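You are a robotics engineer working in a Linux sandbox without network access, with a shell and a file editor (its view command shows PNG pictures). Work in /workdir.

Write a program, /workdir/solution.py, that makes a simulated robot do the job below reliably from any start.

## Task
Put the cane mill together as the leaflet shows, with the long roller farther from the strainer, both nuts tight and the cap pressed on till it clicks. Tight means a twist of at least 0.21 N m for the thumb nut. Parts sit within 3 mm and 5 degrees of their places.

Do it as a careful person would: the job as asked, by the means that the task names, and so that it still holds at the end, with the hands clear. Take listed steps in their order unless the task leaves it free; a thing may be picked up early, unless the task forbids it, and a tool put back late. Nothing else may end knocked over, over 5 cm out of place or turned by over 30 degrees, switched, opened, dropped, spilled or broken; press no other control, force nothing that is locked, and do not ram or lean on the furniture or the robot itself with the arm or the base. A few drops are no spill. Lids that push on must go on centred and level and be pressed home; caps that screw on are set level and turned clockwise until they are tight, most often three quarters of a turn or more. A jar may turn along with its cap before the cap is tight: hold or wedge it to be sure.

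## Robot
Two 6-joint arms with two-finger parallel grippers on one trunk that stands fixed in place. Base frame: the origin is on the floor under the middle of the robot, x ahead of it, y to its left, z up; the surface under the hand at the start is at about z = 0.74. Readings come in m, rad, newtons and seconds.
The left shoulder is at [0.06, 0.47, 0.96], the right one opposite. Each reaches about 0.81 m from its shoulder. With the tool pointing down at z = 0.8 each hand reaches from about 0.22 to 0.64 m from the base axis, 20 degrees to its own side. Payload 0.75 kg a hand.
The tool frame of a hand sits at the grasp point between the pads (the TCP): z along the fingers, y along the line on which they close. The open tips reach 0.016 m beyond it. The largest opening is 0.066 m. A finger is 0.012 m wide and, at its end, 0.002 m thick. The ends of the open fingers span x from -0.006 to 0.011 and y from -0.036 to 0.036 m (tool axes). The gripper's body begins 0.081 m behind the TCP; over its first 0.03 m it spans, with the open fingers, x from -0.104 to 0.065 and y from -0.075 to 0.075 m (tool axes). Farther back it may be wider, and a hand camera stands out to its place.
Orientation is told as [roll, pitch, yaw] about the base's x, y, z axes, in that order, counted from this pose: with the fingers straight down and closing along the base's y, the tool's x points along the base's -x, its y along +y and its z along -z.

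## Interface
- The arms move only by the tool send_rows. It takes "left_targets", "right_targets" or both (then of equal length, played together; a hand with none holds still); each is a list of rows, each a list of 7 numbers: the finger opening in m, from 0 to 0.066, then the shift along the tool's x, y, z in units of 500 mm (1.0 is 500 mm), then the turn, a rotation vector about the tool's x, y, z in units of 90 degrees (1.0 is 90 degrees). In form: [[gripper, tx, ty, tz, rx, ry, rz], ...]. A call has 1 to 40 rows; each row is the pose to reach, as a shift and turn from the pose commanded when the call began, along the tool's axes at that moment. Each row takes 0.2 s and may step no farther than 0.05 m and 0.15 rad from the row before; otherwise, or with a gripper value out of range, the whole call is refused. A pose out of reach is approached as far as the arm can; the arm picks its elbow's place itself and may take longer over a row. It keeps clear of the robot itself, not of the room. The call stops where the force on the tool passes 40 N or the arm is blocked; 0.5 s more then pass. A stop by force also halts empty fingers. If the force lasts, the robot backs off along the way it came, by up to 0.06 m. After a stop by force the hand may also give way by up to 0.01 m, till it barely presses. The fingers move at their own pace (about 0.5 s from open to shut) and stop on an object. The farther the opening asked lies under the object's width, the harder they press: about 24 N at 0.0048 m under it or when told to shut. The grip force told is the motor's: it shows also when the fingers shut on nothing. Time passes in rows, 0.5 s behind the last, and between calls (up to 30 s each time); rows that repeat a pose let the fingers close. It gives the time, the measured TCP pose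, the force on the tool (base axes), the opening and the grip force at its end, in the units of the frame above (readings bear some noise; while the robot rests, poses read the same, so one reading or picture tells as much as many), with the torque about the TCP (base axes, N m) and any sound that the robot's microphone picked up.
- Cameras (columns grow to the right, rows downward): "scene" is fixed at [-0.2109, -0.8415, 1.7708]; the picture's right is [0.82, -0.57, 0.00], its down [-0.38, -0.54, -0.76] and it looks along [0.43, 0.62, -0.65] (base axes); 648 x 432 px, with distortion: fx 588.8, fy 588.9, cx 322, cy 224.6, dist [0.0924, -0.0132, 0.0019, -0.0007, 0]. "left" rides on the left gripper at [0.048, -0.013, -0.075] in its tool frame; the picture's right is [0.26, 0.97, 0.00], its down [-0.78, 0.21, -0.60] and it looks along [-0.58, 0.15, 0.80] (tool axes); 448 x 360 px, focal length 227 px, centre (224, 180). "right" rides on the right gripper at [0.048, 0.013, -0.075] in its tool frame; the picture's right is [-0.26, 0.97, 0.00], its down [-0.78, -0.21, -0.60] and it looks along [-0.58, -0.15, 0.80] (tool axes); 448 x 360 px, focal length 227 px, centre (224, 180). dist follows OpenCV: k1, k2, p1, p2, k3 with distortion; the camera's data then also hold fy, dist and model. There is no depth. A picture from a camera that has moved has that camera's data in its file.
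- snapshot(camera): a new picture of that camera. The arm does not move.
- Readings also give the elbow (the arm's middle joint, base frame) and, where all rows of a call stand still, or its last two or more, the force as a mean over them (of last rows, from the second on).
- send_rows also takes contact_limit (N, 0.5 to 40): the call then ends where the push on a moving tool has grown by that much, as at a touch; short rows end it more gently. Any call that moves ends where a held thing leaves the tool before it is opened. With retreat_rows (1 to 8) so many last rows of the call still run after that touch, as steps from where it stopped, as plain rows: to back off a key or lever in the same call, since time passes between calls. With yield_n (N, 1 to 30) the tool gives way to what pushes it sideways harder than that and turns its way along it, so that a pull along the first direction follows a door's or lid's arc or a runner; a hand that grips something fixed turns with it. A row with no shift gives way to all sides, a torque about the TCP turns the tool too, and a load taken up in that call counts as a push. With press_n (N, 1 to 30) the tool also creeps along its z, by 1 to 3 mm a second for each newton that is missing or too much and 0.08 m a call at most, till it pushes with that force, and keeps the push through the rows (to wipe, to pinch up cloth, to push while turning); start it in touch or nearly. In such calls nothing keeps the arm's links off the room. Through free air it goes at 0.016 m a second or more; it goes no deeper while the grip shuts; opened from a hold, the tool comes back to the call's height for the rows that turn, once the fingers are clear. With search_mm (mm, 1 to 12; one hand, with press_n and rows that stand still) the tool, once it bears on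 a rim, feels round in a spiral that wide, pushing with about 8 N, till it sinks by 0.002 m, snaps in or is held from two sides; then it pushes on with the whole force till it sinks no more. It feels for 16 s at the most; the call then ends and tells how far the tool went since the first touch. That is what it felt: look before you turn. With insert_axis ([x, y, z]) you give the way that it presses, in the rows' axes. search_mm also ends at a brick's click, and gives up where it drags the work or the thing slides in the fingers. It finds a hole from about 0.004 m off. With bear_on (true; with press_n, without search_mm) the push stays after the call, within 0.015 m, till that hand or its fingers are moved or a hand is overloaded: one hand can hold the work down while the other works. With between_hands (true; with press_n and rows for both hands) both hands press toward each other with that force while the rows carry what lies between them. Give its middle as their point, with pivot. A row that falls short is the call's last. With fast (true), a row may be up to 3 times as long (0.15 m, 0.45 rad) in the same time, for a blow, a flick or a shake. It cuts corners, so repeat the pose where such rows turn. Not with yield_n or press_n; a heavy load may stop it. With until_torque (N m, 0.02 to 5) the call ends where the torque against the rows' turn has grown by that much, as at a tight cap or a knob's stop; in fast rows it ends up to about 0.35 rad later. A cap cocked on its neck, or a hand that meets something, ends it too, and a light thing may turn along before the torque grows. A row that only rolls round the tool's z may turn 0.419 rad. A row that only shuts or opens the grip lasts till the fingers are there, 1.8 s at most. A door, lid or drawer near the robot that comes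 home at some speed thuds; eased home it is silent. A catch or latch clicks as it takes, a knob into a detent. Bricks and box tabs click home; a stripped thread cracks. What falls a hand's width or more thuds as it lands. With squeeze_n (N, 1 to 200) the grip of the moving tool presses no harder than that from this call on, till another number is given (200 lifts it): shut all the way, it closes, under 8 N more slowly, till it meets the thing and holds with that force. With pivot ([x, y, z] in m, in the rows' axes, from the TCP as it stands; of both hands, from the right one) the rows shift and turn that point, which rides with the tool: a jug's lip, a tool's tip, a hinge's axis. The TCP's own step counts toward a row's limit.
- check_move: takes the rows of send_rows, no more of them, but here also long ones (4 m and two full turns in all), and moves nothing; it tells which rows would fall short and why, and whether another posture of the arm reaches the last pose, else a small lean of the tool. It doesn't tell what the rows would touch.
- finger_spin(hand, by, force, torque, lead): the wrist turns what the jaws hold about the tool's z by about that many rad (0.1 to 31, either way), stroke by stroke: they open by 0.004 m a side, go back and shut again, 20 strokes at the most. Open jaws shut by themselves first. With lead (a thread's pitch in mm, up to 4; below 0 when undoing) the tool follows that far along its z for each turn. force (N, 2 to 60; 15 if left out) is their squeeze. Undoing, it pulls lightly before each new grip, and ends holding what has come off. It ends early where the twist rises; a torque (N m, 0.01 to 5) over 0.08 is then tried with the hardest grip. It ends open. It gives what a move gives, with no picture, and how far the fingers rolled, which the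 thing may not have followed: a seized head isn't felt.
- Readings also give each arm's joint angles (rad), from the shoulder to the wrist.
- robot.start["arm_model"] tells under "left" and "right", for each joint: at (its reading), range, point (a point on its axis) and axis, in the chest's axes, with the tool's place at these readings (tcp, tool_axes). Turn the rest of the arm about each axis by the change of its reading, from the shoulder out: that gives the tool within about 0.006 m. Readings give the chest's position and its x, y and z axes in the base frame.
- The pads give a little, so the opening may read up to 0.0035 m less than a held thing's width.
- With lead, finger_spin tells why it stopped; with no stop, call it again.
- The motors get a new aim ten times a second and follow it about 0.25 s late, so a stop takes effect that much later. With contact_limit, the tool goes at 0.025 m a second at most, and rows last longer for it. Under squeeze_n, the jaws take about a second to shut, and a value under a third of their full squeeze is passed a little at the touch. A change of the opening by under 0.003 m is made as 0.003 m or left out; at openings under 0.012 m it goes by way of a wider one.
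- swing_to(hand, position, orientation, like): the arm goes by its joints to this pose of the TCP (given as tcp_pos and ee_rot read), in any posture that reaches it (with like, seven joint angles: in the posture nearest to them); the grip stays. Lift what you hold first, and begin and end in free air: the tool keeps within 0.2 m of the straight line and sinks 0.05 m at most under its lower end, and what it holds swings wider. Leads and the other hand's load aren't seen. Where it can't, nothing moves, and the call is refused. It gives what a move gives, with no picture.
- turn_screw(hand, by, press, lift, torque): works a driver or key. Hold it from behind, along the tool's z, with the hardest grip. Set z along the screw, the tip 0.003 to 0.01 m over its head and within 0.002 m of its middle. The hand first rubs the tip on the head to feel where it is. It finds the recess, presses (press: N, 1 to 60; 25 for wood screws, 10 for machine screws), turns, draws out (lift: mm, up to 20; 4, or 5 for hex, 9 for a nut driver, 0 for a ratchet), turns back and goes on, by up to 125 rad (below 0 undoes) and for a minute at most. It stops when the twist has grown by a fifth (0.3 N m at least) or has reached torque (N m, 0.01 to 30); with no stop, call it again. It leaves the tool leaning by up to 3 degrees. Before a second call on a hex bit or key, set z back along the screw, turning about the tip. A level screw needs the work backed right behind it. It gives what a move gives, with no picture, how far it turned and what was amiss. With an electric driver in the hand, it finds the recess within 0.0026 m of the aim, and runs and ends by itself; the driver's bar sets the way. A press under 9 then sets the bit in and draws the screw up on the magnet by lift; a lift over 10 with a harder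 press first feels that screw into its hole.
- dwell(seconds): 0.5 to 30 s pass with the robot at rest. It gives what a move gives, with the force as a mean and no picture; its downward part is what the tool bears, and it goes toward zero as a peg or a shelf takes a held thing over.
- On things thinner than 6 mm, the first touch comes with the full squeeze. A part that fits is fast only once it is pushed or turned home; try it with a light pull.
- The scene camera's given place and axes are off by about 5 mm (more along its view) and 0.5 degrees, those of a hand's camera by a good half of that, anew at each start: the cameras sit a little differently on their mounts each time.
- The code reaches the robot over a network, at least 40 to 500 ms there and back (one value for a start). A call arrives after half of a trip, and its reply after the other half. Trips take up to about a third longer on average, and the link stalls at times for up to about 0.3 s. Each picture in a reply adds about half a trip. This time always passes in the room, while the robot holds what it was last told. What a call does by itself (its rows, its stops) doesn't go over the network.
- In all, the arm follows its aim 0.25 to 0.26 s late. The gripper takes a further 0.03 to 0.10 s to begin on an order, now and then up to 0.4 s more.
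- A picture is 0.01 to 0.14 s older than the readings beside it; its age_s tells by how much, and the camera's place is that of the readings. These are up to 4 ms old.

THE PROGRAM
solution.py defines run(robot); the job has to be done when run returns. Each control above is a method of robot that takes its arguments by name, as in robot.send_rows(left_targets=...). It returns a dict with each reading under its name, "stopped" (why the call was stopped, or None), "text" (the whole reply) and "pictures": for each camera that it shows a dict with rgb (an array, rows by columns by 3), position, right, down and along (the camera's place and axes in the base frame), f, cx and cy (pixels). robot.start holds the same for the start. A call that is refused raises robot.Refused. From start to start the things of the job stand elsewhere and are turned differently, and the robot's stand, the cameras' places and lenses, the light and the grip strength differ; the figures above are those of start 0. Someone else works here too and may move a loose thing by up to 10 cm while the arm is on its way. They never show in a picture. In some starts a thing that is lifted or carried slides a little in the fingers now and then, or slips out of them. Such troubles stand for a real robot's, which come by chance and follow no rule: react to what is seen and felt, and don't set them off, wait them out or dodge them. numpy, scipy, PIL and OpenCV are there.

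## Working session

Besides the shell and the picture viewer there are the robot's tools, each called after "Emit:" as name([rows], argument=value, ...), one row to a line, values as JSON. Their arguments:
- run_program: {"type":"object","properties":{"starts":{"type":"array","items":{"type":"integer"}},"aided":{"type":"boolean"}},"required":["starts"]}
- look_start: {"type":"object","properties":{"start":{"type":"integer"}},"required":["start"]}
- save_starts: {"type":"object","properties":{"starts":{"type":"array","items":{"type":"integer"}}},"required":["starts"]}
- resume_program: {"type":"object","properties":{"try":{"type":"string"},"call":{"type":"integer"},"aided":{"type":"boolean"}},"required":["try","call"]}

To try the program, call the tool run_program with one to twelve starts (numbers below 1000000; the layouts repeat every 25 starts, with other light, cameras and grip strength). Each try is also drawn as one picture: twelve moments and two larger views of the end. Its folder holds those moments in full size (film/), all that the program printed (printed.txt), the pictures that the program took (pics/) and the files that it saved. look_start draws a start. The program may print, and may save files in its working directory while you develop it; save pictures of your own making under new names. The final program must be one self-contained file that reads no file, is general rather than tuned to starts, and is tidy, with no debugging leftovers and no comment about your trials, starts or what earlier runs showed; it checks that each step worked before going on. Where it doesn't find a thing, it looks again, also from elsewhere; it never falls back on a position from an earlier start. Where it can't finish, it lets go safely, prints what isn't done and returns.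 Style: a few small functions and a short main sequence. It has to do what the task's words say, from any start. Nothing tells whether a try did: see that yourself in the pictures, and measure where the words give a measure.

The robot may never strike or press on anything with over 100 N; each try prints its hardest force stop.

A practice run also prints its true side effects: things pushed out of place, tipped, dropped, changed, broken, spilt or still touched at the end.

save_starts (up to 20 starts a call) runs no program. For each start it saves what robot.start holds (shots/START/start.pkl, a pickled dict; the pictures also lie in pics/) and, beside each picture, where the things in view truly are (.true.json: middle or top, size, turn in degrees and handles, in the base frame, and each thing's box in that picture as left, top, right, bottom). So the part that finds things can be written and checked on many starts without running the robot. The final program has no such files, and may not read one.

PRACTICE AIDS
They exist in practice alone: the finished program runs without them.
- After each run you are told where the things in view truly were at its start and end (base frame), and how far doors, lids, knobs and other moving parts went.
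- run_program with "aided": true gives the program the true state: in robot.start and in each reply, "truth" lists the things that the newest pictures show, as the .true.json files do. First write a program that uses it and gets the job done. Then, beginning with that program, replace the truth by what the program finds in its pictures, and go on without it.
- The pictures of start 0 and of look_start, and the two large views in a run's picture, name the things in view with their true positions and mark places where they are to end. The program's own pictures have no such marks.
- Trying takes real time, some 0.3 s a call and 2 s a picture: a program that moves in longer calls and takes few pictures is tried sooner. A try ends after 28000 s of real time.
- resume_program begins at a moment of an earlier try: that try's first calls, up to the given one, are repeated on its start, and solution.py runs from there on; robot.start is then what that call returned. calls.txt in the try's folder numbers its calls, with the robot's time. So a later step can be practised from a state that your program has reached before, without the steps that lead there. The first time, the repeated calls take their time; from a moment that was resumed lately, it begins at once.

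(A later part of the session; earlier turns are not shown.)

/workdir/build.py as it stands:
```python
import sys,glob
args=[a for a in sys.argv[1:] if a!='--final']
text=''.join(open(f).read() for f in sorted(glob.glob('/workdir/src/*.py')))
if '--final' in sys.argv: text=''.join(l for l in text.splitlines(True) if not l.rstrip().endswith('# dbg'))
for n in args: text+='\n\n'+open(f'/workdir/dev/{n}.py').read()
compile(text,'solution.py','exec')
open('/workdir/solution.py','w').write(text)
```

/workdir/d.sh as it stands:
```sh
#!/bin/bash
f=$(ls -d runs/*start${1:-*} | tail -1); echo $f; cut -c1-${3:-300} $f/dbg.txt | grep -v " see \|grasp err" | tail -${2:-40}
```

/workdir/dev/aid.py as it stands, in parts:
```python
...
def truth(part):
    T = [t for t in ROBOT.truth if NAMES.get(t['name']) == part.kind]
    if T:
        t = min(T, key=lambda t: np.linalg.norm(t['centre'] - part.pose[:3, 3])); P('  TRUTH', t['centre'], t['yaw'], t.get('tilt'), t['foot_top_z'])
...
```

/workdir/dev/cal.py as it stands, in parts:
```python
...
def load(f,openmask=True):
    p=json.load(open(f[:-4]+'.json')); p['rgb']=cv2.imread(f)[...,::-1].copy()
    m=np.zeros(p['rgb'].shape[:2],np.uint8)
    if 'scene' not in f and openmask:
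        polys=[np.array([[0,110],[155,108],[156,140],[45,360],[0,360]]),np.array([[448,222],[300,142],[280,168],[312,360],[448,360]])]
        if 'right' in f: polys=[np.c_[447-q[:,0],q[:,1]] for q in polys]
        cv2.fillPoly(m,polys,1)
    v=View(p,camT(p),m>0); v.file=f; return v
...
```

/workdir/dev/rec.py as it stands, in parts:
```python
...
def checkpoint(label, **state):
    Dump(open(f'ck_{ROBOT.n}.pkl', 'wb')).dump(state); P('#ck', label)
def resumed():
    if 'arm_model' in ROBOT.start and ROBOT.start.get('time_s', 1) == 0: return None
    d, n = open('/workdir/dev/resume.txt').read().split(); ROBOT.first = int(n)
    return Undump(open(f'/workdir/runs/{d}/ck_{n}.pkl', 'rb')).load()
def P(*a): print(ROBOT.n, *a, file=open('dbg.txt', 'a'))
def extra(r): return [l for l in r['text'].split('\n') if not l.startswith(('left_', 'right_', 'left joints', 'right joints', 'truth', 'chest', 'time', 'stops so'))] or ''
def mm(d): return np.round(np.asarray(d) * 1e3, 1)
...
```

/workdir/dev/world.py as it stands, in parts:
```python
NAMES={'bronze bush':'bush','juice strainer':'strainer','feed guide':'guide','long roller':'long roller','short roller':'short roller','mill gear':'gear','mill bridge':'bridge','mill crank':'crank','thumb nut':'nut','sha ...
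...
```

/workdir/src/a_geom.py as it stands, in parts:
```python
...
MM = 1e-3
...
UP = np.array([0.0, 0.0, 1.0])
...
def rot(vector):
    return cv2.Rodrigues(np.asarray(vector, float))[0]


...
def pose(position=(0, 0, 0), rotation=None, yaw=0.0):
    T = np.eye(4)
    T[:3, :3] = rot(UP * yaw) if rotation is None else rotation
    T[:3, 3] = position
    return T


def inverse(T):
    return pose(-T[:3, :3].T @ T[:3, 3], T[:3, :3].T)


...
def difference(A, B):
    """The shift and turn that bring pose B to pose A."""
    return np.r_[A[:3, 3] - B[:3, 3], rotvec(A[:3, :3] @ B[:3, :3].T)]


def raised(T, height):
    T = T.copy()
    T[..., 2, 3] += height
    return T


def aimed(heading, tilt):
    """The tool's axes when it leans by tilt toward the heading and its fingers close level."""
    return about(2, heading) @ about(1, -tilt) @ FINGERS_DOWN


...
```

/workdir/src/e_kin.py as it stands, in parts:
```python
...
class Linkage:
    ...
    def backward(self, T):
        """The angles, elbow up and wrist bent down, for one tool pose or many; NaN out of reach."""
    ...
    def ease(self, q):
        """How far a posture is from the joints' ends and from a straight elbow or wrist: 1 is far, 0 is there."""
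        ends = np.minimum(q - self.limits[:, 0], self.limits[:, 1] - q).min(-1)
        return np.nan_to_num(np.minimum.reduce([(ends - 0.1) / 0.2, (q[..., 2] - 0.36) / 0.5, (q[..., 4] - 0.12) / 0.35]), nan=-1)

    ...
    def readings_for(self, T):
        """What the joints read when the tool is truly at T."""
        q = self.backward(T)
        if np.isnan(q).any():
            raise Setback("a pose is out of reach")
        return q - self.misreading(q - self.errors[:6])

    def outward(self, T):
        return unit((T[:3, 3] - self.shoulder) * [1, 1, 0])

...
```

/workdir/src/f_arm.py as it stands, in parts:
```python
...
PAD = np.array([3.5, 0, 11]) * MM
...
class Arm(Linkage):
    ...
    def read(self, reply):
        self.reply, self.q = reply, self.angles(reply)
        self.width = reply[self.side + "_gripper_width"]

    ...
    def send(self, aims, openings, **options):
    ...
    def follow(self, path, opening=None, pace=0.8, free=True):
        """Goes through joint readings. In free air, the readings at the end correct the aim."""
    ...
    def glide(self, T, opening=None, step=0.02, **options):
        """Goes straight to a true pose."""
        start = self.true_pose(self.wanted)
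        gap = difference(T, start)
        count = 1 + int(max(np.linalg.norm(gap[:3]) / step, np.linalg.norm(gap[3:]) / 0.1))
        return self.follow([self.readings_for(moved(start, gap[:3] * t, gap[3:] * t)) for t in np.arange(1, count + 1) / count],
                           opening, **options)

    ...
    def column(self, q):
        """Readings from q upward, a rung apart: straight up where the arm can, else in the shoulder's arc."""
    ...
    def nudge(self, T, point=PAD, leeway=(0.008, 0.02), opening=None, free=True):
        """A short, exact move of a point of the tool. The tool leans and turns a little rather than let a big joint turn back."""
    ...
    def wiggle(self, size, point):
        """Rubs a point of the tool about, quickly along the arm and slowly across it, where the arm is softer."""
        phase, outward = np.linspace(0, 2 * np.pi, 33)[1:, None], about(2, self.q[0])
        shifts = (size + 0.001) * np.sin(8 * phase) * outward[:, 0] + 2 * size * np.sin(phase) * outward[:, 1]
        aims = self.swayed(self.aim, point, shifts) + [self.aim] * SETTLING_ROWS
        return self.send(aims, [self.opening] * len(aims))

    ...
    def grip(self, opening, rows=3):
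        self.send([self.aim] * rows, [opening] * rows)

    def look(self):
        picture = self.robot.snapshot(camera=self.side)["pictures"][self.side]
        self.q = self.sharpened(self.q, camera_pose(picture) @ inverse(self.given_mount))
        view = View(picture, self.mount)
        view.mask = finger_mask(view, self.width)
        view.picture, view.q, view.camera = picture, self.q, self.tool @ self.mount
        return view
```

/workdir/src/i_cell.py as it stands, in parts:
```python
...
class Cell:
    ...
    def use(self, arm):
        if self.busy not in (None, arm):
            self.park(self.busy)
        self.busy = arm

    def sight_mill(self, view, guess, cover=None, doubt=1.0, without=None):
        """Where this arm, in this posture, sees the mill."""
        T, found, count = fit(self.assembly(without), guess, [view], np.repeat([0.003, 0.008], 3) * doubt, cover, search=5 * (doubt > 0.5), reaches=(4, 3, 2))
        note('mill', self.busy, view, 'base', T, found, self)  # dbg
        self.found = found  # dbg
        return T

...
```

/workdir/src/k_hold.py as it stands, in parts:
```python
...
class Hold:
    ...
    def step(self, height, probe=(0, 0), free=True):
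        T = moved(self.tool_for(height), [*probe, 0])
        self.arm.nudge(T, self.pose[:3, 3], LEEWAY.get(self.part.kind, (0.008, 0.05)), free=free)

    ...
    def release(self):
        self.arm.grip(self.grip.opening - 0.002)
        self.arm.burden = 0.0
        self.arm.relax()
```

View /workdir/v/a.png

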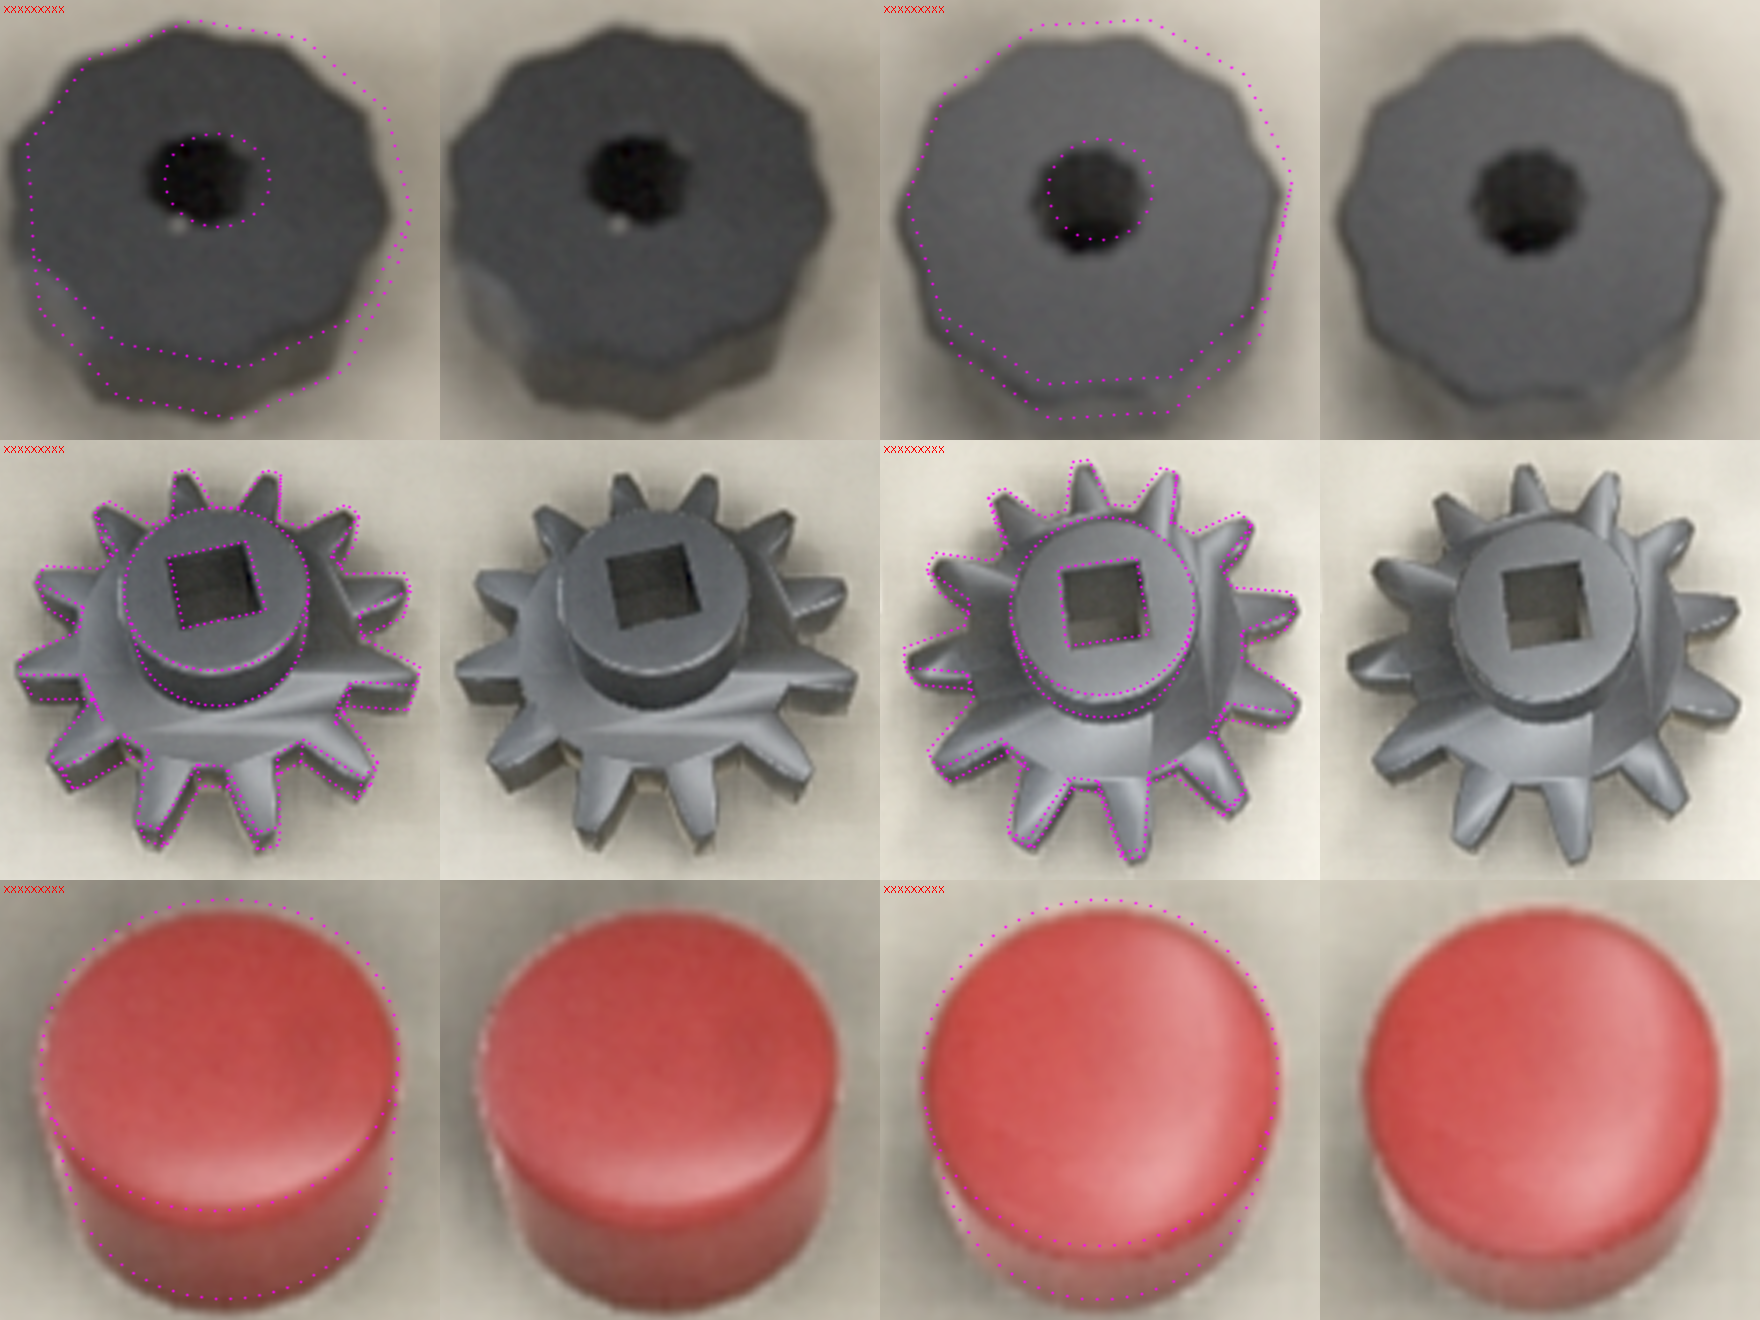

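```bash
cd /workdir; cat > dev/x15.py <<'EOF'
def T_(part):
    t = min([t for t in ROBOT.truth if NAMES.get(t['name']) == part.kind], key=lambda t: np.linalg.norm(t['centre'] - part.pose[:3, 3])); return t
def experiment(robot):
    st = resumed(); c, job = st['c'], st['job']; hold = job.hold; arm, part = hold.arm, hold.part; part.pose = hold.goal
    probe = np.array([-1.5, 2.0]) * MM
    hold.centre(.017, probe); truth(part)
    for h in (.013, .011, .009):
        hold.step(h, probe, free=False); P('down', h, mm(hold.error), extra(arm.reply)); truth(part)
    arm.wiggle(.001, hold.pose[:3, 3]); P('wig', mm(hold.error), extra(arm.reply)); truth(part)
    job.look(); truth(part)
    checkpoint('on', c=c, job=job)
    centre = arm.tool @ hold.pose
    for a in (-.3, -.6, -.9):
        T = pose(centre[:3, 3] - UP * .002, rot(UP * a) @ centre[:3, :3]) @ inverse(hold.pose)
        if arm.ease(arm.backward(T)) < 0: break
        arm.glide(T, free=False); P('turn', a, mm(hold.error), extra(arm.reply), arm.reply['left_wrist_torque']); truth(part)
    job.look(); hold.release(); job.look(); truth(part)
    checkpoint('off', c=c, job=job)
EOF
python build.py rec world aid x15; echo "027_start6 492" > dev/resume.txt
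```

```text
(no output)
```

Emit:
resume_program(try="027_start6", call=492, aided=true)

```text
start 6: the program ran to its end; ended at 1307 s after 13 calls; force stops 0; side effects: none; picture: runs/028_start6/film.png
truly, at the start (base frame, m): bronze bush middle [0.288, 0.362, 0.75], turned -58.0 degrees; bronze bush middle [0.305, 0.135, 0.75], turned -12.0 degrees; bronze bush middle [0.315, -0.167, 0.75], turned -12.0 degrees; bronze bush middle [0.363, -0.34, 0.75], turned -178.0 degrees; juice strainer middle [0.375, -0.161, 0.76], turned 98.0 degrees; feed guide middle [0.286, 0.017, 0.78], turned -120.0 degrees; long roller middle [0.307, 0.265, 0.818], turned 86.0 degrees; mill gear middle [0.491, -0.328, 0.751], turned -159.0 degrees; short roller middle [0.379, 0.266, 0.804], turned -88.0 degrees; mill gear middle [0.53, -0.193, 0.751], turned 51.0 degrees; mill bridge middle [0.447, 0.247, 0.745], turned -93.0 degrees; mill crank middle [0.617, -0.01, 0.769], turned -106.0 degrees; thumb nut middle [0.646, 0.227, 0.748], turned -1.0 degrees; thumb nut middle [0.386, -0.277, 0.748], turned -133.0 degrees; shaft cap middle [0.263, -0.149, 0.748], turned 111.0 degrees; cane mill base middle [0.452, 0.0, 0.82], turned -90.0 degrees
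truly, at the end (base frame, m): bronze bush middle [0.47, 0.027, 0.885], turned 42.0 degrees; bronze bush middle [0.47, -0.027, 0.888], turned 56.0 degrees; juice strainer middle [0.424, -0.071, 0.792], turned 30.0 degrees; feed guide middle [0.421, 0.0, 0.824], turned -89.0 degrees; long roller middle [0.47, 0.027, 0.868], turned -42.0 degrees; mill gear middle [0.491, -0.328, 0.751], turned -159.0 degrees; short roller middle [0.47, -0.027, 0.854], turned 32.0 degrees; mill gear middle [0.53, -0.193, 0.751], turned 51.0 degrees; mill bridge middle [0.47, 0.0, 0.881], turned 90.0 degrees; mill crank middle [0.617, -0.01, 0.769], turned -106.0 degrees; thumb nut middle [0.47, 0.092, 0.902], turned -142.0 degrees; thumb nut middle [0.386, -0.277, 0.748], turned -133.0 degrees; shaft cap middle [0.263, -0.149, 0.748], turned 111.0 degrees; cane mill base middle [0.452, 0.0, 0.82], turned -90.0 degrees; roller holder middle [0.53, 0.275, 0.752], turned -90.0 degrees; leaflet middle [0.791, -0.148, 0.873], turned -97.0 degrees
calls 505 real s 88 cpu 0
```

```bash
cd /workdir; ./d.sh 6 60 300
```

```text
runs/028_start6
494  centre [[-0.9, 0.8, 17.9], [-1.5, 2.0, 16.7]] [  1.9   3.9 -20.4]
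494   TRUTH [0.469, 0.092, 0.911] -91.0 1 [0.903, 0.919]
495 down 0.013 [ -0.9   2.3  12.3  -4.1  -2.1 -13.8] 
495   TRUTH [0.47, 0.092, 0.907] -91.0 0 [0.898, 0.915]
496 down 0.011 [ -1.    2.4  10.   -2.5   0.7 -15.4] 
496   TRUTH [0.47, 0.092, 0.904] -91.0 3 [0.895, 0.913]
497 down 0.009 [ -0.8   1.9   8.3  -4.6   1.2 -15.9] 
497   TRUTH [0.47, 0.092, 0.902] -91.0 0 [0.894, 0.91]
498 wig [ -0.8   1.9   8.3  -9.5   0.4 -18.8] 
498   TRUTH [0.47, 0.092, 0.902] -91.0 0 [0.894, 0.91]
499  mill [ 2.3  1.5 -0.1] f 0.61 ERR [ -0.4   0.5   8.6 -13.9   3.3 -17.4]
499   TRUTH [0.47, 0.092, 0.902] -91.0 0 [0.894, 0.91]
499 #ck on
500 turn -0.3 [   0.4    1.2    8.5  -17.1    2.4 -308.1]  [0.02, 0.03, 0.11]
500   TRUTH [0.47, 0.092, 0.902] -108.0 0 [0.894, 0.91]
501 turn -0.6 [   1.     0.8    8.7  -18.7    4.3 -600.5]  [-0.03, -0.03, 0.19]
501   TRUTH [0.47, 0.092, 0.902] -125.0 0 [0.894, 0.91]
502 turn -0.9 [   1.7   -0.2    8.8  -15.6    1.3 -896.5]  [-0.04, 0.06, 0.15]
502   TRUTH [0.47, 0.092, 0.902] -142.0 0 [0.894, 0.91]
503  hand [ 0.1 -0.1 -0.7  5.8 51.7 -9.4] f 0.62 w 29.8
503  mill [ 3.  -0.2  1.3] f 0.66 ERR [   0.5    0.1    8.4   40.9  -14.1 -893.5]
505  hand [-0.5  2.3 -2.3  7.5 -4.2 -7.6] f 0.60 w 39.8
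505  mill [ 2.6 -0.6  1.2] f 0.64 ERR [   0.3   -0.1    8.3   44.5   -5.6 -913.4]
505   TRUTH [0.47, 0.092, 0.902] -142.0 0 [0.894, 0.91]
505 #ck off
```

```bash
cd /workdir; cat > dev/x16.py <<'EOF'
def experiment(robot):
    st = resumed(); c, job = st['c'], st['job']; hold = job.hold; arm, part = hold.arm, hold.part
    part.pose = c.mill @ job.place @ pose([0, 0, .0075]); part.seated = True
    arm.follow(arm.column(arm.q)[1:3], .05)
    d = arm.outward(part.pose); az = np.arctan2(d[1], d[0])
    T = pose(part.pose[:3, 3] + UP * .006 - aimed(az, 0) @ PAD + UP * .005, aimed(az, 0))
    P('ease', arm.ease(arm.backward(T)), arm.ease(arm.backward(raised(T, .03))), arm.backward(T) * 1e3)
    arm.follow([arm.readings_for(raised(T, .025))], .05)
    seen = c.sight_mill(arm.look(), c.mill); P(mm(difference(seen, c.mill)), c.found)
    T = pose((seen @ job.place)[:3, 3] + UP * .0185 - aimed(az, 0) @ PAD, aimed(az, 0))
    arm.glide(raised(T, .01), .04)
    for _ in range(3): arm.nudge(T, leeway=(.004, .05))
    P('err', mm(difference(arm.tool, T))); arm.look(); truth(part)
    checkpoint('spin', c=c, job=job, T=T)
    for k in range(3):
        r = robot.finger_spin(hand=arm.side, by=6.3, force=15, lead=1.25, torque=.07); arm.read(r); P(r['stopped'], extra(r), mm(difference(arm.tool, T)), r[arm.side + '_wrist_torque'], arm.q[5], r['time_s']); arm.look(); truth(part)
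EOF
python build.py rec world aid x16; echo "028_start6 505" > dev/resume.txt
```

```text
(no output)
```

Emit:
resume_program(try="028_start6", call=505, aided=true)

```text
start 6: the program ran to its end; ended at 1411 s after 14 calls; force stops 0; side effects: none; picture: runs/029_start6/film.png
truly, at the start (base frame, m): bronze bush middle [0.288, 0.362, 0.75], turned -58.0 degrees; bronze bush middle [0.305, 0.135, 0.75], turned -12.0 degrees; bronze bush middle [0.315, -0.167, 0.75], turned -12.0 degrees; bronze bush middle [0.363, -0.34, 0.75], turned -178.0 degrees; juice strainer middle [0.375, -0.161, 0.76], turned 98.0 degrees; feed guide middle [0.286, 0.017, 0.78], turned -120.0 degrees; long roller middle [0.307, 0.265, 0.818], turned 86.0 degrees; mill gear middle [0.491, -0.328, 0.751], turned -159.0 degrees; short roller middle [0.379, 0.266, 0.804], turned -88.0 degrees; mill gear middle [0.53, -0.193, 0.751], turned 51.0 degrees; mill bridge middle [0.447, 0.247, 0.745], turned -93.0 degrees; mill crank middle [0.617, -0.01, 0.769], turned -106.0 degrees; thumb nut middle [0.646, 0.227, 0.748], turned -1.0 degrees; thumb nut middle [0.386, -0.277, 0.748], turned -133.0 degrees; shaft cap middle [0.263, -0.149, 0.748], turned 111.0 degrees; cane mill base middle [0.452, 0.0, 0.82], turned -90.0 degrees
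truly, at the end (base frame, m): bronze bush middle [0.47, 0.027, 0.885], turned 42.0 degrees; bronze bush middle [0.47, -0.028, 0.888], turned 56.0 degrees; feed guide middle [0.421, 0.0, 0.824], turned -89.0 degrees; long roller middle [0.47, 0.027, 0.868], turned -42.0 degrees; mill gear middle [0.491, -0.328, 0.751], turned -159.0 degrees; short roller middle [0.47, -0.027, 0.854], turned 32.0 degrees; mill gear middle [0.53, -0.193, 0.751], turned 51.0 degrees; mill bridge middle [0.47, 0.0, 0.881], turned 89.0 degrees; mill crank middle [0.617, -0.01, 0.769], turned -106.0 degrees; thumb nut middle [0.47, 0.092, 0.902], turned 80.0 degrees; thumb nut middle [0.386, -0.277, 0.748], turned -133.0 degrees; shaft cap middle [0.263, -0.149, 0.748], turned 111.0 degrees; cane mill base middle [0.452, 0.0, 0.82], turned -90.0 degrees; roller holder middle [0.53, 0.275, 0.752], turned -90.0 degrees; leaflet middle [0.791, -0.148, 0.873], turned -97.0 degrees
calls 519 real s 228 cpu 0
```

```bash
cd /workdir; ./d.sh 6 60 600
```

```text
runs/029_start6
506 ease 0.7672109631327113 0.5290061146724268 [-740.4  833.5  743.6    0.  1564.5   -0. ]
508 [-0.2  0.8  1.2 -2.6  1.  -0.8] 0.5038049592483765
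512 err [ 0.8 -1.5  1.7  5.1  9.7  1.5]
513   TRUTH [0.47, 0.092, 0.902] -142.0 0 [0.894, 0.91]
513 #ck spin
514 the twist at the wrist rose to the torque asked for ['fingers rolled: 2.391', 'strokes: 5', 'stopped: the twist at the wrist rose to the torque asked for'] [   -1.9     3.2   -31.5    15.1    35.8 -1318. ] [0.07, 0.11, 0.01] 1.1773505727912725 1387.5
515   TRUTH [0.47, 0.092, 0.902] 80.0 0 [0.894, 0.91]
516 the twist at the wrist rose to the torque asked for ['fingers rolled: 0.0', 'strokes: 2', 'stopped: the twist at the wrist rose to the torque asked for'] [   -1.5     5.2   -26.8    23.1    44.7 -1292. ] [0.05, 0.15, 0.01] 1.152215663895669 1398.8
517   TRUTH [0.47, 0.092, 0.902] 80.0 0 [0.894, 0.91]
518 the twist at the wrist rose to the torque asked for ['fingers rolled: 0.0', 'strokes: 2', 'stopped: the twist at the wrist rose to the torque asked for'] [   -1.2     6.    -19.9    22.     50.3 -1275.1] [-0.01, 0.07, 0.03] 1.1379722887914467 1410.5
519   TRUTH [0.47, 0.092, 0.902] 80.0 0 [0.894, 0.91]
```

```bash
cd /workdir; ls runs/029_start6/pics; python - <<'EOF'
import pickle,cv2,numpy as np,glob
L=pickle.load(open('runs/029_start6/log.pkl','rb'))
for n,k,r in L[-8:]:
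    if 'left_tcp_pos' in r: print(n,r['left_tcp_pos'],r['left_ee_rot'],r['left_wrist_force'],r['left_gripper_width'])
print(L[-6][2]['text'][:1500])
f=sorted(glob.glob('runs/029_start6/pics/*left.png'))[-4:]
cv2.imwrite('v/a.png',np.vstack([np.hstack([cv2.imread(x)[::-1,::-1] for x in f[i:i+2]]) for i in (0,2)]))
EOF
```

```text
566_left.json
566_left.png
569_left.json
569_left.png
574_left.json
574_left.png
577_left.json
577_left.png
579_left.json
579_left.png
581_left.json
581_left.png
send_rows [0.4736, 0.0878, 0.9198] [0.009, 0.009, -0.609] [1.4, 0.2, 0.5] 0.0398
finger_spin [0.4711, 0.0924, 0.8866] [-0.023, 0.033, -1.93] [0.2, -1.2, 0.9] 0.066
finger_spin [0.4715, 0.0944, 0.8913] [-0.028, 0.043, -1.904] [1.9, -0.7, 0.0] 0.0657
finger_spin [0.4718, 0.0952, 0.8982] [-0.033, 0.044, -1.887] [0.8, -0.4, 1.0] 0.0658
time_s: 1387.5
left_tcp_pos: [0.4711, 0.0924, 0.8866]
left_ee_rot: [-0.023, 0.033, -1.93]
left_wrist_force: [0.2, -1.2, 0.9]
left_mean force: [-1.6, 1.78, -0.39]
left_wrist_torque: [0.07, 0.11, 0.01]
left_gripper_width: 0.066
left_gripper_force: 0.1
left_joint angles: [0.75, 0.857, 0.0, 0.798, -0.024, 1.52, -1.178]
left_elbow: [0.2543, 0.289, 1.1111]
right_tcp_pos: [0.3003, -0.4576, 1.0834]
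right_ee_rot: [-0.071, -0.222, 0.005]
right_wrist_force: [0.6, 0.1, 1.0]
right_mean force: [0.18, 0.22, 0.11]
right_wrist_torque: [0.01, 0.0, 0.01]
right_gripper_width: 0.066
right_gripper_force: 0.0
right_joint angles: [0.134, -0.531, 0.0, 2.005, -0.099, 1.457, 0.136]
right_elbow: [-0.04, -0.4831, 1.249]
chest position: [-0.0001, 0.0002, 0.9602]
chest axes: [[1.0, 0.0, 0.0], [0.0, 1.0, 0.0], [0.0, 0.0, 1.0]]
fingers rolled: 2.391
strokes: 5
stopped: the twist at the wrist rose to the torque asked for
```

View /workdir/v/a.png

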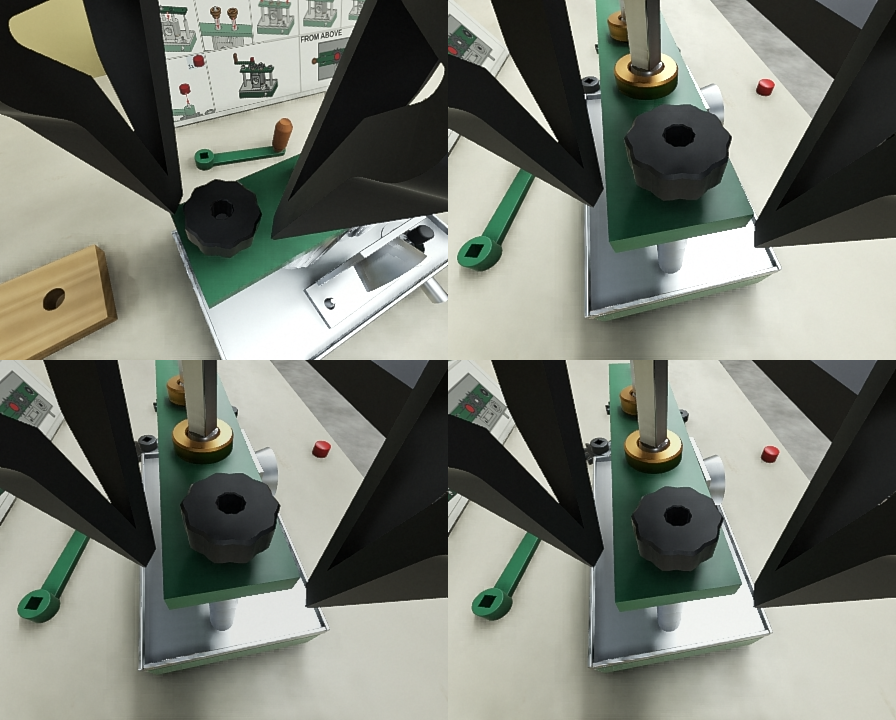

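```bash
cd /workdir; cat > dev/x17.py <<'EOF'
def spin(arm, to, opening, rest=0, **options):
    n = int(abs(to - arm.aim[5]) / .4) + 1; aims = [np.r_[arm.aim[:5], a] for a in np.linspace(arm.aim[5], to, n + 1)[1:]]
    aims += aims[-1:] * rest
    return arm.send(aims, [opening] * len(aims), **options)
def experiment(robot):
    st = resumed(); c, job, T = st['c'], st['job'], st['T']; hold = job.hold; arm, part = hold.arm, hold.part
    T = T @ pose([.0035, 0, 0])
    for _ in range(3): arm.nudge(T, leeway=(.004, .05))
    P('err', mm(difference(arm.tool, T)), arm.limits)
    for k in range(6):
        spin(arm, -2.6, .04, 1); arm.grip(0, 4); w = arm.width
        s = spin(arm, 2.6, 0, 2, until_torque=.25)
        r = arm.reply; P(k, s, extra(r), mm(w), mm(difference(arm.tool, T)[:3]), r[arm.side + '_wrist_torque'], 'q %.3f' % arm.q[5], r['time_s']); truth(part)
        arm.grip(.04)
        if s: break
    arm.look(); checkpoint('spun', c=c, job=job, T=T)
EOF
python build.py rec world aid x17; echo "029_start6 513" > dev/resume.txt
```

```text
(no output)
```

Emit:
resume_program(try="029_start6", call=513, aided=true)

```text
start 6: the program ran to its end; ended at 1391 s after 28 calls; force stops 0; side effects: none; picture: runs/030_start6/film.png
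truly, at the start (base frame, m): bronze bush middle [0.288, 0.362, 0.75], turned -58.0 degrees; bronze bush middle [0.305, 0.135, 0.75], turned -12.0 degrees; bronze bush middle [0.315, -0.167, 0.75], turned -12.0 degrees; bronze bush middle [0.363, -0.34, 0.75], turned -178.0 degrees; juice strainer middle [0.375, -0.161, 0.76], turned 98.0 degrees; feed guide middle [0.286, 0.017, 0.78], turned -120.0 degrees; long roller middle [0.307, 0.265, 0.818], turned 86.0 degrees; mill gear middle [0.491, -0.328, 0.751], turned -159.0 degrees; short roller middle [0.379, 0.266, 0.804], turned -88.0 degrees; mill gear middle [0.53, -0.193, 0.751], turned 51.0 degrees; mill bridge middle [0.447, 0.247, 0.745], turned -93.0 degrees; mill crank middle [0.617, -0.01, 0.769], turned -106.0 degrees; thumb nut middle [0.646, 0.227, 0.748], turned -1.0 degrees; thumb nut middle [0.386, -0.277, 0.748], turned -133.0 degrees; shaft cap middle [0.263, -0.149, 0.748], turned 111.0 degrees; cane mill base middle [0.452, 0.0, 0.82], turned -90.0 degrees
truly, at the end (base frame, m): bronze bush middle [0.47, 0.027, 0.885], turned 42.0 degrees; feed guide middle [0.421, 0.0, 0.824], turned -89.0 degrees; long roller middle [0.47, 0.027, 0.868], turned -42.0 degrees; mill gear middle [0.491, -0.328, 0.751], turned -159.0 degrees; short roller middle [0.47, -0.027, 0.854], turned 32.0 degrees; mill gear middle [0.53, -0.193, 0.751], turned 51.0 degrees; mill bridge middle [0.47, 0.0, 0.881], turned 90.0 degrees; mill crank middle [0.617, -0.01, 0.769], turned -106.0 degrees; thumb nut middle [0.47, 0.092, 0.896], turned -117.0 degrees; thumb nut middle [0.386, -0.277, 0.748], turned -133.0 degrees; shaft cap middle [0.263, -0.149, 0.748], turned 111.0 degrees; cane mill base middle [0.452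, 0.0, 0.82], turned -90.0 degrees; roller holder middle [0.53, 0.275, 0.752], turned -90.0 degrees; leaflet middle [0.791, -0.148, 0.873], turned -97.0 degrees
calls 541 real s 178 cpu 0
```

```bash
cd /workdir; ./d.sh 6 60 600
```

```text
runs/030_start6
516 err [  0.4  -1.5   0.1   2.9  -5.9 -12. ] [[-3.1  3.1]
 [-1.8  1.2]
 [ 0.   3.1]
 [-3.1  3.1]
 [-1.8  2.2]
 [-3.1  3.1]]
519 0 None  28.2 [ 2.5 -0.9 -2.8] [0.25, -0.03, 0.08] q 2.592 1334.9
519   TRUTH [0.47, 0.092, 0.901] -80.0 0 [0.893, 0.909]
523 1 None  29.4 [ 2.2 -1.5 -5.5] [0.14, 0.06, 0.07] q 2.594 1345.9
523   TRUTH [0.47, 0.092, 0.9] -13.0 0 [0.892, 0.908]
527 2 None  27.8 [ 1.7 -1.  -6.5] [0.11, 0.16, 0.06] q 2.594 1356.5
527   TRUTH [0.47, 0.092, 0.899] 50.0 0 [0.891, 0.907]
531 3 None  29.5 [ 2.1 -0.9 -8.4] [0.1, 0.08, 0.02] q 2.594 1367.6
531   TRUTH [0.47, 0.092, 0.898] 110.0 0 [0.89, 0.906]
535 4 None  28.1 [ 2.5 -1.7 -6.9] [0.06, -0.04, 0.03] q 2.590 1378.4
535   TRUTH [0.47, 0.092, 0.897] -178.0 0 [0.889, 0.905]
539 5 None  29.3 [ 1.6 -0.9 -9.2] [0.07, -0.12, 0.05] q 2.588 1389.3
539   TRUTH [0.47, 0.092, 0.896] -117.0 0 [0.888, 0.904]
541 #ck spun
```

```bash
cd /workdir; cat > dev/x17.py <<'EOF'
def spin(arm, to, opening, rest=0, step=.4, **options):
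    n = int(abs(to - arm.aim[5]) / step) + 1; aims = [np.r_[arm.aim[:5], a] for a in np.linspace(arm.aim[5], to, n + 1)[1:]]
    aims += aims[-1:] * rest
    return arm.send(aims, [opening] * len(aims), **options)
def experiment(robot):
    st = resumed(); c, job, T = st['c'], st['job'], st['T']; hold = job.hold; arm, part = hold.arm, hold.part
    def say(s): r = arm.reply; P(s, extra(r), mm(arm.width), mm(difference(arm.tool, T)[:3]), r[arm.side + '_wrist_torque'], 'q %.3f aim %.3f' % (arm.q[5], arm.aim[5]), r['time_s']); truth(part)
    spin(arm, -2.6, .04, 1); arm.grip(0, 4); s = spin(arm, 1.6, 0, 2, until_torque=.25); say(s)
    arm.grip(.04); spin(arm, -2.6, .04, 1); arm.grip(0, 4); checkpoint('near', c=c, job=job, T=T)
    for k in range(14):
        s = spin(arm, arm.aim[5] + .3, 0, 3, .15); say(s)
        if abs(arm.aim[5] - arm.q[5]) > .025: break
    for k in range(5):
        s = spin(arm, arm.aim[5] + .05, 0, 3, .15); say(s)
    arm.grip(.04); arm.look(); truth(part); checkpoint('spun', c=c, job=job, T=T)
EOF
python build.py rec world aid x17; echo "030_start6 541" > dev/resume.txt
```

```text
(no output)
```

Emit:
resume_program(try="030_start6", call=541, aided=true)

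```text
start 6: the program ran to its end; ended at 1431 s after 21 calls; force stops 0; side effects: none; picture: runs/031_start6/film.png
truly, at the start (base frame, m): bronze bush middle [0.288, 0.362, 0.75], turned -58.0 degrees; bronze bush middle [0.305, 0.135, 0.75], turned -12.0 degrees; bronze bush middle [0.315, -0.167, 0.75], turned -12.0 degrees; bronze bush middle [0.363, -0.34, 0.75], turned -178.0 degrees; juice strainer middle [0.375, -0.161, 0.76], turned 98.0 degrees; feed guide middle [0.286, 0.017, 0.78], turned -120.0 degrees; long roller middle [0.307, 0.265, 0.818], turned 86.0 degrees; mill gear middle [0.491, -0.328, 0.751], turned -159.0 degrees; short roller middle [0.379, 0.266, 0.804], turned -88.0 degrees; mill gear middle [0.53, -0.193, 0.751], turned 51.0 degrees; mill bridge middle [0.447, 0.247, 0.745], turned -93.0 degrees; mill crank middle [0.617, -0.01, 0.769], turned -106.0 degrees; thumb nut middle [0.646, 0.227, 0.748], turned -1.0 degrees; thumb nut middle [0.386, -0.277, 0.748], turned -133.0 degrees; shaft cap middle [0.263, -0.149, 0.748], turned 111.0 degrees; cane mill base middle [0.452, 0.0, 0.82], turned -90.0 degrees
truly, at the end (base frame, m): bronze bush middle [0.47, 0.027, 0.885], turned 42.0 degrees; feed guide middle [0.421, 0.0, 0.824], turned -89.0 degrees; long roller middle [0.47, 0.027, 0.868], turned -42.0 degrees; mill gear middle [0.491, -0.328, 0.751], turned -159.0 degrees; short roller middle [0.47, -0.027, 0.854], turned 32.0 degrees; mill gear middle [0.53, -0.193, 0.751], turned 51.0 degrees; mill bridge middle [0.47, 0.0, 0.881], turned 90.0 degrees; mill crank middle [0.617, -0.01, 0.769], turned -106.0 degrees; thumb nut middle [0.47, 0.092, 0.895], turned -112.0 degrees; thumb nut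 middle [0.386, -0.277, 0.748], turned -133.0 degrees; shaft cap middle [0.263, -0.149, 0.748], turned 111.0 degrees; cane mill base middle [0.452, 0.0, 0.82], turned -90.0 degrees; roller holder middle [0.53, 0.275, 0.752], turned -90.0 degrees; leaflet middle [0.791, -0.148, 0.873], turned -97.0 degrees
calls 562 real s 99 cpu 0
```

```bash
cd /workdir; ./d.sh 6 60 600
```

```text
runs/031_start6
544 None  27.8 [ 2.1  1.2 -9.9] [0.01, -0.18, 0.06] q 1.591 aim 1.600 1399.8
544   TRUTH [0.47, 0.092, 0.895] 14.0 0 [0.887, 0.903]
547 #ck near
548 None  28.2 [-1.1 -4.1 -7.8] [0.04, 0.04, 0.07] q -2.309 aim -2.300 1408.1
548   TRUTH [0.47, 0.092, 0.895] 4.0 0 [0.887, 0.903]
549 None  28.1 [-2.  -4.2 -8. ] [0.2, 0.06, 0.04] q -2.010 aim -2.000 1409.8
549   TRUTH [0.47, 0.092, 0.895] -11.0 0 [0.887, 0.903]
550 None  27.9 [-2.7 -3.7 -8.1] [-0.05, -0.24, 0.06] q -1.710 aim -1.700 1411.7
550   TRUTH [0.47, 0.092, 0.895] -28.0 0 [0.887, 0.903]
551 None  27.9 [-3.9 -2.5 -8.3] [-0.27, -0.1, 0.08] q -1.413 aim -1.400 1413.6
551   TRUTH [0.47, 0.092, 0.895] -44.0 0 [0.887, 0.903]
552 None  27.9 [-3.9 -1.6 -8.3] [0.08, 0.14, 0.1] q -1.114 aim -1.100 1415.5
552   TRUTH [0.47, 0.092, 0.895] -61.0 0 [0.887, 0.903]
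553 None  27.9 [-4.  -0.1 -8.5] [-0.14, -0.01, 0.06] q -0.809 aim -0.800 1417.4
553   TRUTH [0.47, 0.092, 0.895] -78.0 0 [0.887, 0.903]
554 None  27.8 [-2.6  0.5 -8.5] [0.22, 0.28, 0.13] q -0.514 aim -0.500 1419.3
554   TRUTH [0.47, 0.092, 0.895] -90.0 0 [0.887, 0.903]
555 None  27.8 [-1.8  0.6 -8.6] [0.02, 0.03, 0.35] q -0.232 aim -0.200 1421.2
555   TRUTH [0.47, 0.092, 0.895] -103.0 0 [0.887, 0.903]
556 None  27.8 [-1.3  0.4 -8.6] [-0.02, -0.11, 0.42] q -0.180 aim -0.150 1422.7
556   TRUTH [0.47, 0.092, 0.895] -104.0 0 [0.887, 0.903]
557 None  27.8 [-1.3  0.2 -8.5] [0.15, -0.09, 0.39] q -0.134 aim -0.100 1424.2
557   TRUTH [0.47, 0.092, 0.895] -106.0 0 [0.887, 0.903]
558 None  27.9 [-1.2  0.1 -8.5] [0.07, -0.25, 0.44] q -0.088 aim -0.050 1425.8
558   TRUTH [0.47, 0.092, 0.895] -108.0 0 [0.887, 0.903]
559 None  27.9 [-1.1  0.1 -8.5] [0.18, -0.06, 0.54] q -0.040 aim -0.000 1427.2
559   TRUTH [0.47, 0.092, 0.895] -110.0 0 [0.887, 0.903]
560 None  28.1 [-0.9 -0.  -8.5] [0.11, -0.17, 0.55] q 0.009 aim 0.050 1428.8
560   TRUTH [0.47, 0.092, 0.895] -112.0 0 [0.887, 0.903]
562   TRUTH [0.47, 0.092, 0.895] -112.0 0 [0.887, 0.903]
562 #ck spun
```

```bash
cd /workdir
cat > dev/x17.py <<'EOF'
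def spin(arm, to, opening, rest=0, step=.4, **options):
    n = int(abs(to - arm.aim[5]) / step) + 1; aims = [np.r_[arm.aim[:5], a] for a in np.linspace(arm.aim[5], to, n + 1)[1:]]
    aims += aims[-1:] * rest
    return arm.send(aims, [opening] * len(aims), **options)
def experiment(robot):
    st = resumed(); c, job, T = st['c'], st['job'], st['T']; hold = job.hold; arm, part = hold.arm, hold.part
    def say(s): r = arm.reply; P(s, extra(r), mm(arm.width), mm(difference(arm.tool, T)[:3]), r[arm.side + '_wrist_torque'], 'q %.3f aim %.3f' % (arm.q[5], arm.aim[5]), r['time_s']); truth(part)
    arm.grip(0, 4)
    for k in range(12):
        s = spin(arm, arm.aim[5] + .12, 0, 3, .15); say(s)
    arm.grip(.04); arm.look(); truth(part)
EOF
python build.py rec world aid x17; echo "031_start6 562" > dev/resume.txt
```

```text
(no output)
```

Emit:
resume_program(try="031_start6", call=562, aided=true)

```text
start 6: the program ran to its end; ended at 1453 s after 15 calls; force stops 0; side effects: none; picture: runs/032_start6/film.png
truly, at the start (base frame, m): bronze bush middle [0.288, 0.362, 0.75], turned -58.0 degrees; bronze bush middle [0.305, 0.135, 0.75], turned -12.0 degrees; bronze bush middle [0.315, -0.167, 0.75], turned -12.0 degrees; bronze bush middle [0.363, -0.34, 0.75], turned -178.0 degrees; juice strainer middle [0.375, -0.161, 0.76], turned 98.0 degrees; feed guide middle [0.286, 0.017, 0.78], turned -120.0 degrees; long roller middle [0.307, 0.265, 0.818], turned 86.0 degrees; mill gear middle [0.491, -0.328, 0.751], turned -159.0 degrees; short roller middle [0.379, 0.266, 0.804], turned -88.0 degrees; mill gear middle [0.53, -0.193, 0.751], turned 51.0 degrees; mill bridge middle [0.447, 0.247, 0.745], turned -93.0 degrees; mill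 crank middle [0.617, -0.01, 0.769], turned -106.0 degrees; thumb nut middle [0.646, 0.227, 0.748], turned -1.0 degrees; thumb nut middle [0.386, -0.277, 0.748], turned -133.0 degrees; shaft cap middle [0.263, -0.149, 0.748], turned 111.0 degrees; cane mill base middle [0.452, 0.0, 0.82], turned -90.0 degrees
truly, at the end (base frame, m): bronze bush middle [0.47, 0.027, 0.885], turned 42.0 degrees; feed guide middle [0.421, 0.0, 0.824], turned -89.0 degrees; long roller middle [0.47, 0.027, 0.868], turned -42.0 degrees; mill gear middle [0.491, -0.328, 0.751], turned -159.0 degrees; short roller middle [0.47, -0.027, 0.854], turned 32.0 degrees; mill gear middle [0.53, -0.193, 0.751], turned 51.0 degrees; mill bridge middle [0.47, 0.0, 0.881], turned 90.0 degrees; mill crank middle [0.617, -0.01, 0.769], turned -106.0 degrees; thumb nut middle [0.47, 0.092, 0.895], turned -122.0 degrees; thumb nut middle [0.386, -0.277, 0.748], turned -133.0 degrees; shaft cap middle [0.263, -0.149, 0.748], turned 111.0 degrees; cane mill base middle [0.452, 0.0, 0.82], turned -90.0 degrees; roller holder middle [0.53, 0.275, 0.752], turned -90.0 degrees; leaflet middle [0.791, -0.148, 0.873], turned -97.0 degrees
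calls 577 real s 71 cpu 0
```

```bash
cd /workdir; ./d.sh 6 60 600
```

```text
runs/032_start6
564 None  29.3 [ 1.3 -2.5 -8.6] [0.11, 0.03, 0.53] q 0.128 aim 0.170 1433.9
564   TRUTH [0.47, 0.092, 0.895] -112.0 0 [0.887, 0.903]
565 None  29.8 [ 1.  -2.7 -8.6] [0.06, -0.01, 0.41] q 0.251 aim 0.290 1435.4
565   TRUTH [0.47, 0.092, 0.895] -113.0 0 [0.887, 0.903]
566 None  29.7 [ 0.8 -2.8 -9. ] [0.09, 0.1, 0.27] q 0.382 aim 0.410 1436.9
566   TRUTH [0.47, 0.092, 0.895] -113.0 0 [0.887, 0.903]
567 None  29.3 [ 0.4 -3.  -8.9] [0.07, 0.14, 0.13] q 0.513 aim 0.530 1438.4
567   TRUTH [0.47, 0.092, 0.895] -113.0 0 [0.887, 0.903]
568 None  28.1 [ 0.  -3.4 -8.8] [-0.05, -0.1, -0.04] q 0.641 aim 0.650 1439.9
568   TRUTH [0.47, 0.092, 0.895] -113.0 0 [0.887, 0.903]
569 None  27.8 [-0.1 -2.6 -8.7] [-0.02, -0.02, 0.58] q 0.726 aim 0.770 1441.4
569   TRUTH [0.47, 0.092, 0.895] -113.0 0 [0.887, 0.903]
570 None  27.8 [-0.1 -2.9 -8.9] [-0.06, -0.17, 0.72] q 0.836 aim 0.890 1442.9
570   TRUTH [0.47, 0.092, 0.895] -118.0 0 [0.887, 0.903]
571 None  28.3 [-0.4 -2.1 -9.1] [0.2, 0.13, 0.72] q 0.956 aim 1.010 1444.6
571   TRUTH [0.47, 0.092, 0.895] -122.0 0 [0.887, 0.903]
572 None  29.3 [ 0.  -0.8 -9.2] [-0.13, -0.31, 0.59] q 1.084 aim 1.130 1446.1
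572   TRUTH [0.47, 0.092, 0.895] -122.0 0 [0.887, 0.903]
573 None  29.7 [ 1.1  0.6 -9. ] [0.01, 0.02, 0.43] q 1.214 aim 1.250 1447.7
573   TRUTH [0.47, 0.092, 0.895] -122.0 0 [0.887, 0.903]
574 None  28.8 [ 2.8  2.1 -8.8] [-0.15, -0.11, 0.03] q 1.363 aim 1.370 1449.2
574   TRUTH [0.47, 0.092, 0.895] -122.0 0 [0.887, 0.903]
575 None  27.8 [ 4.3  2.9 -9. ] [-0.03, -0.13, 0.16] q 1.476 aim 1.490 1450.6
575   TRUTH [0.47, 0.092, 0.895] -122.0 0 [0.887, 0.903]
577   TRUTH [0.47, 0.092, 0.895] -122.0 0 [0.887, 0.903]
```

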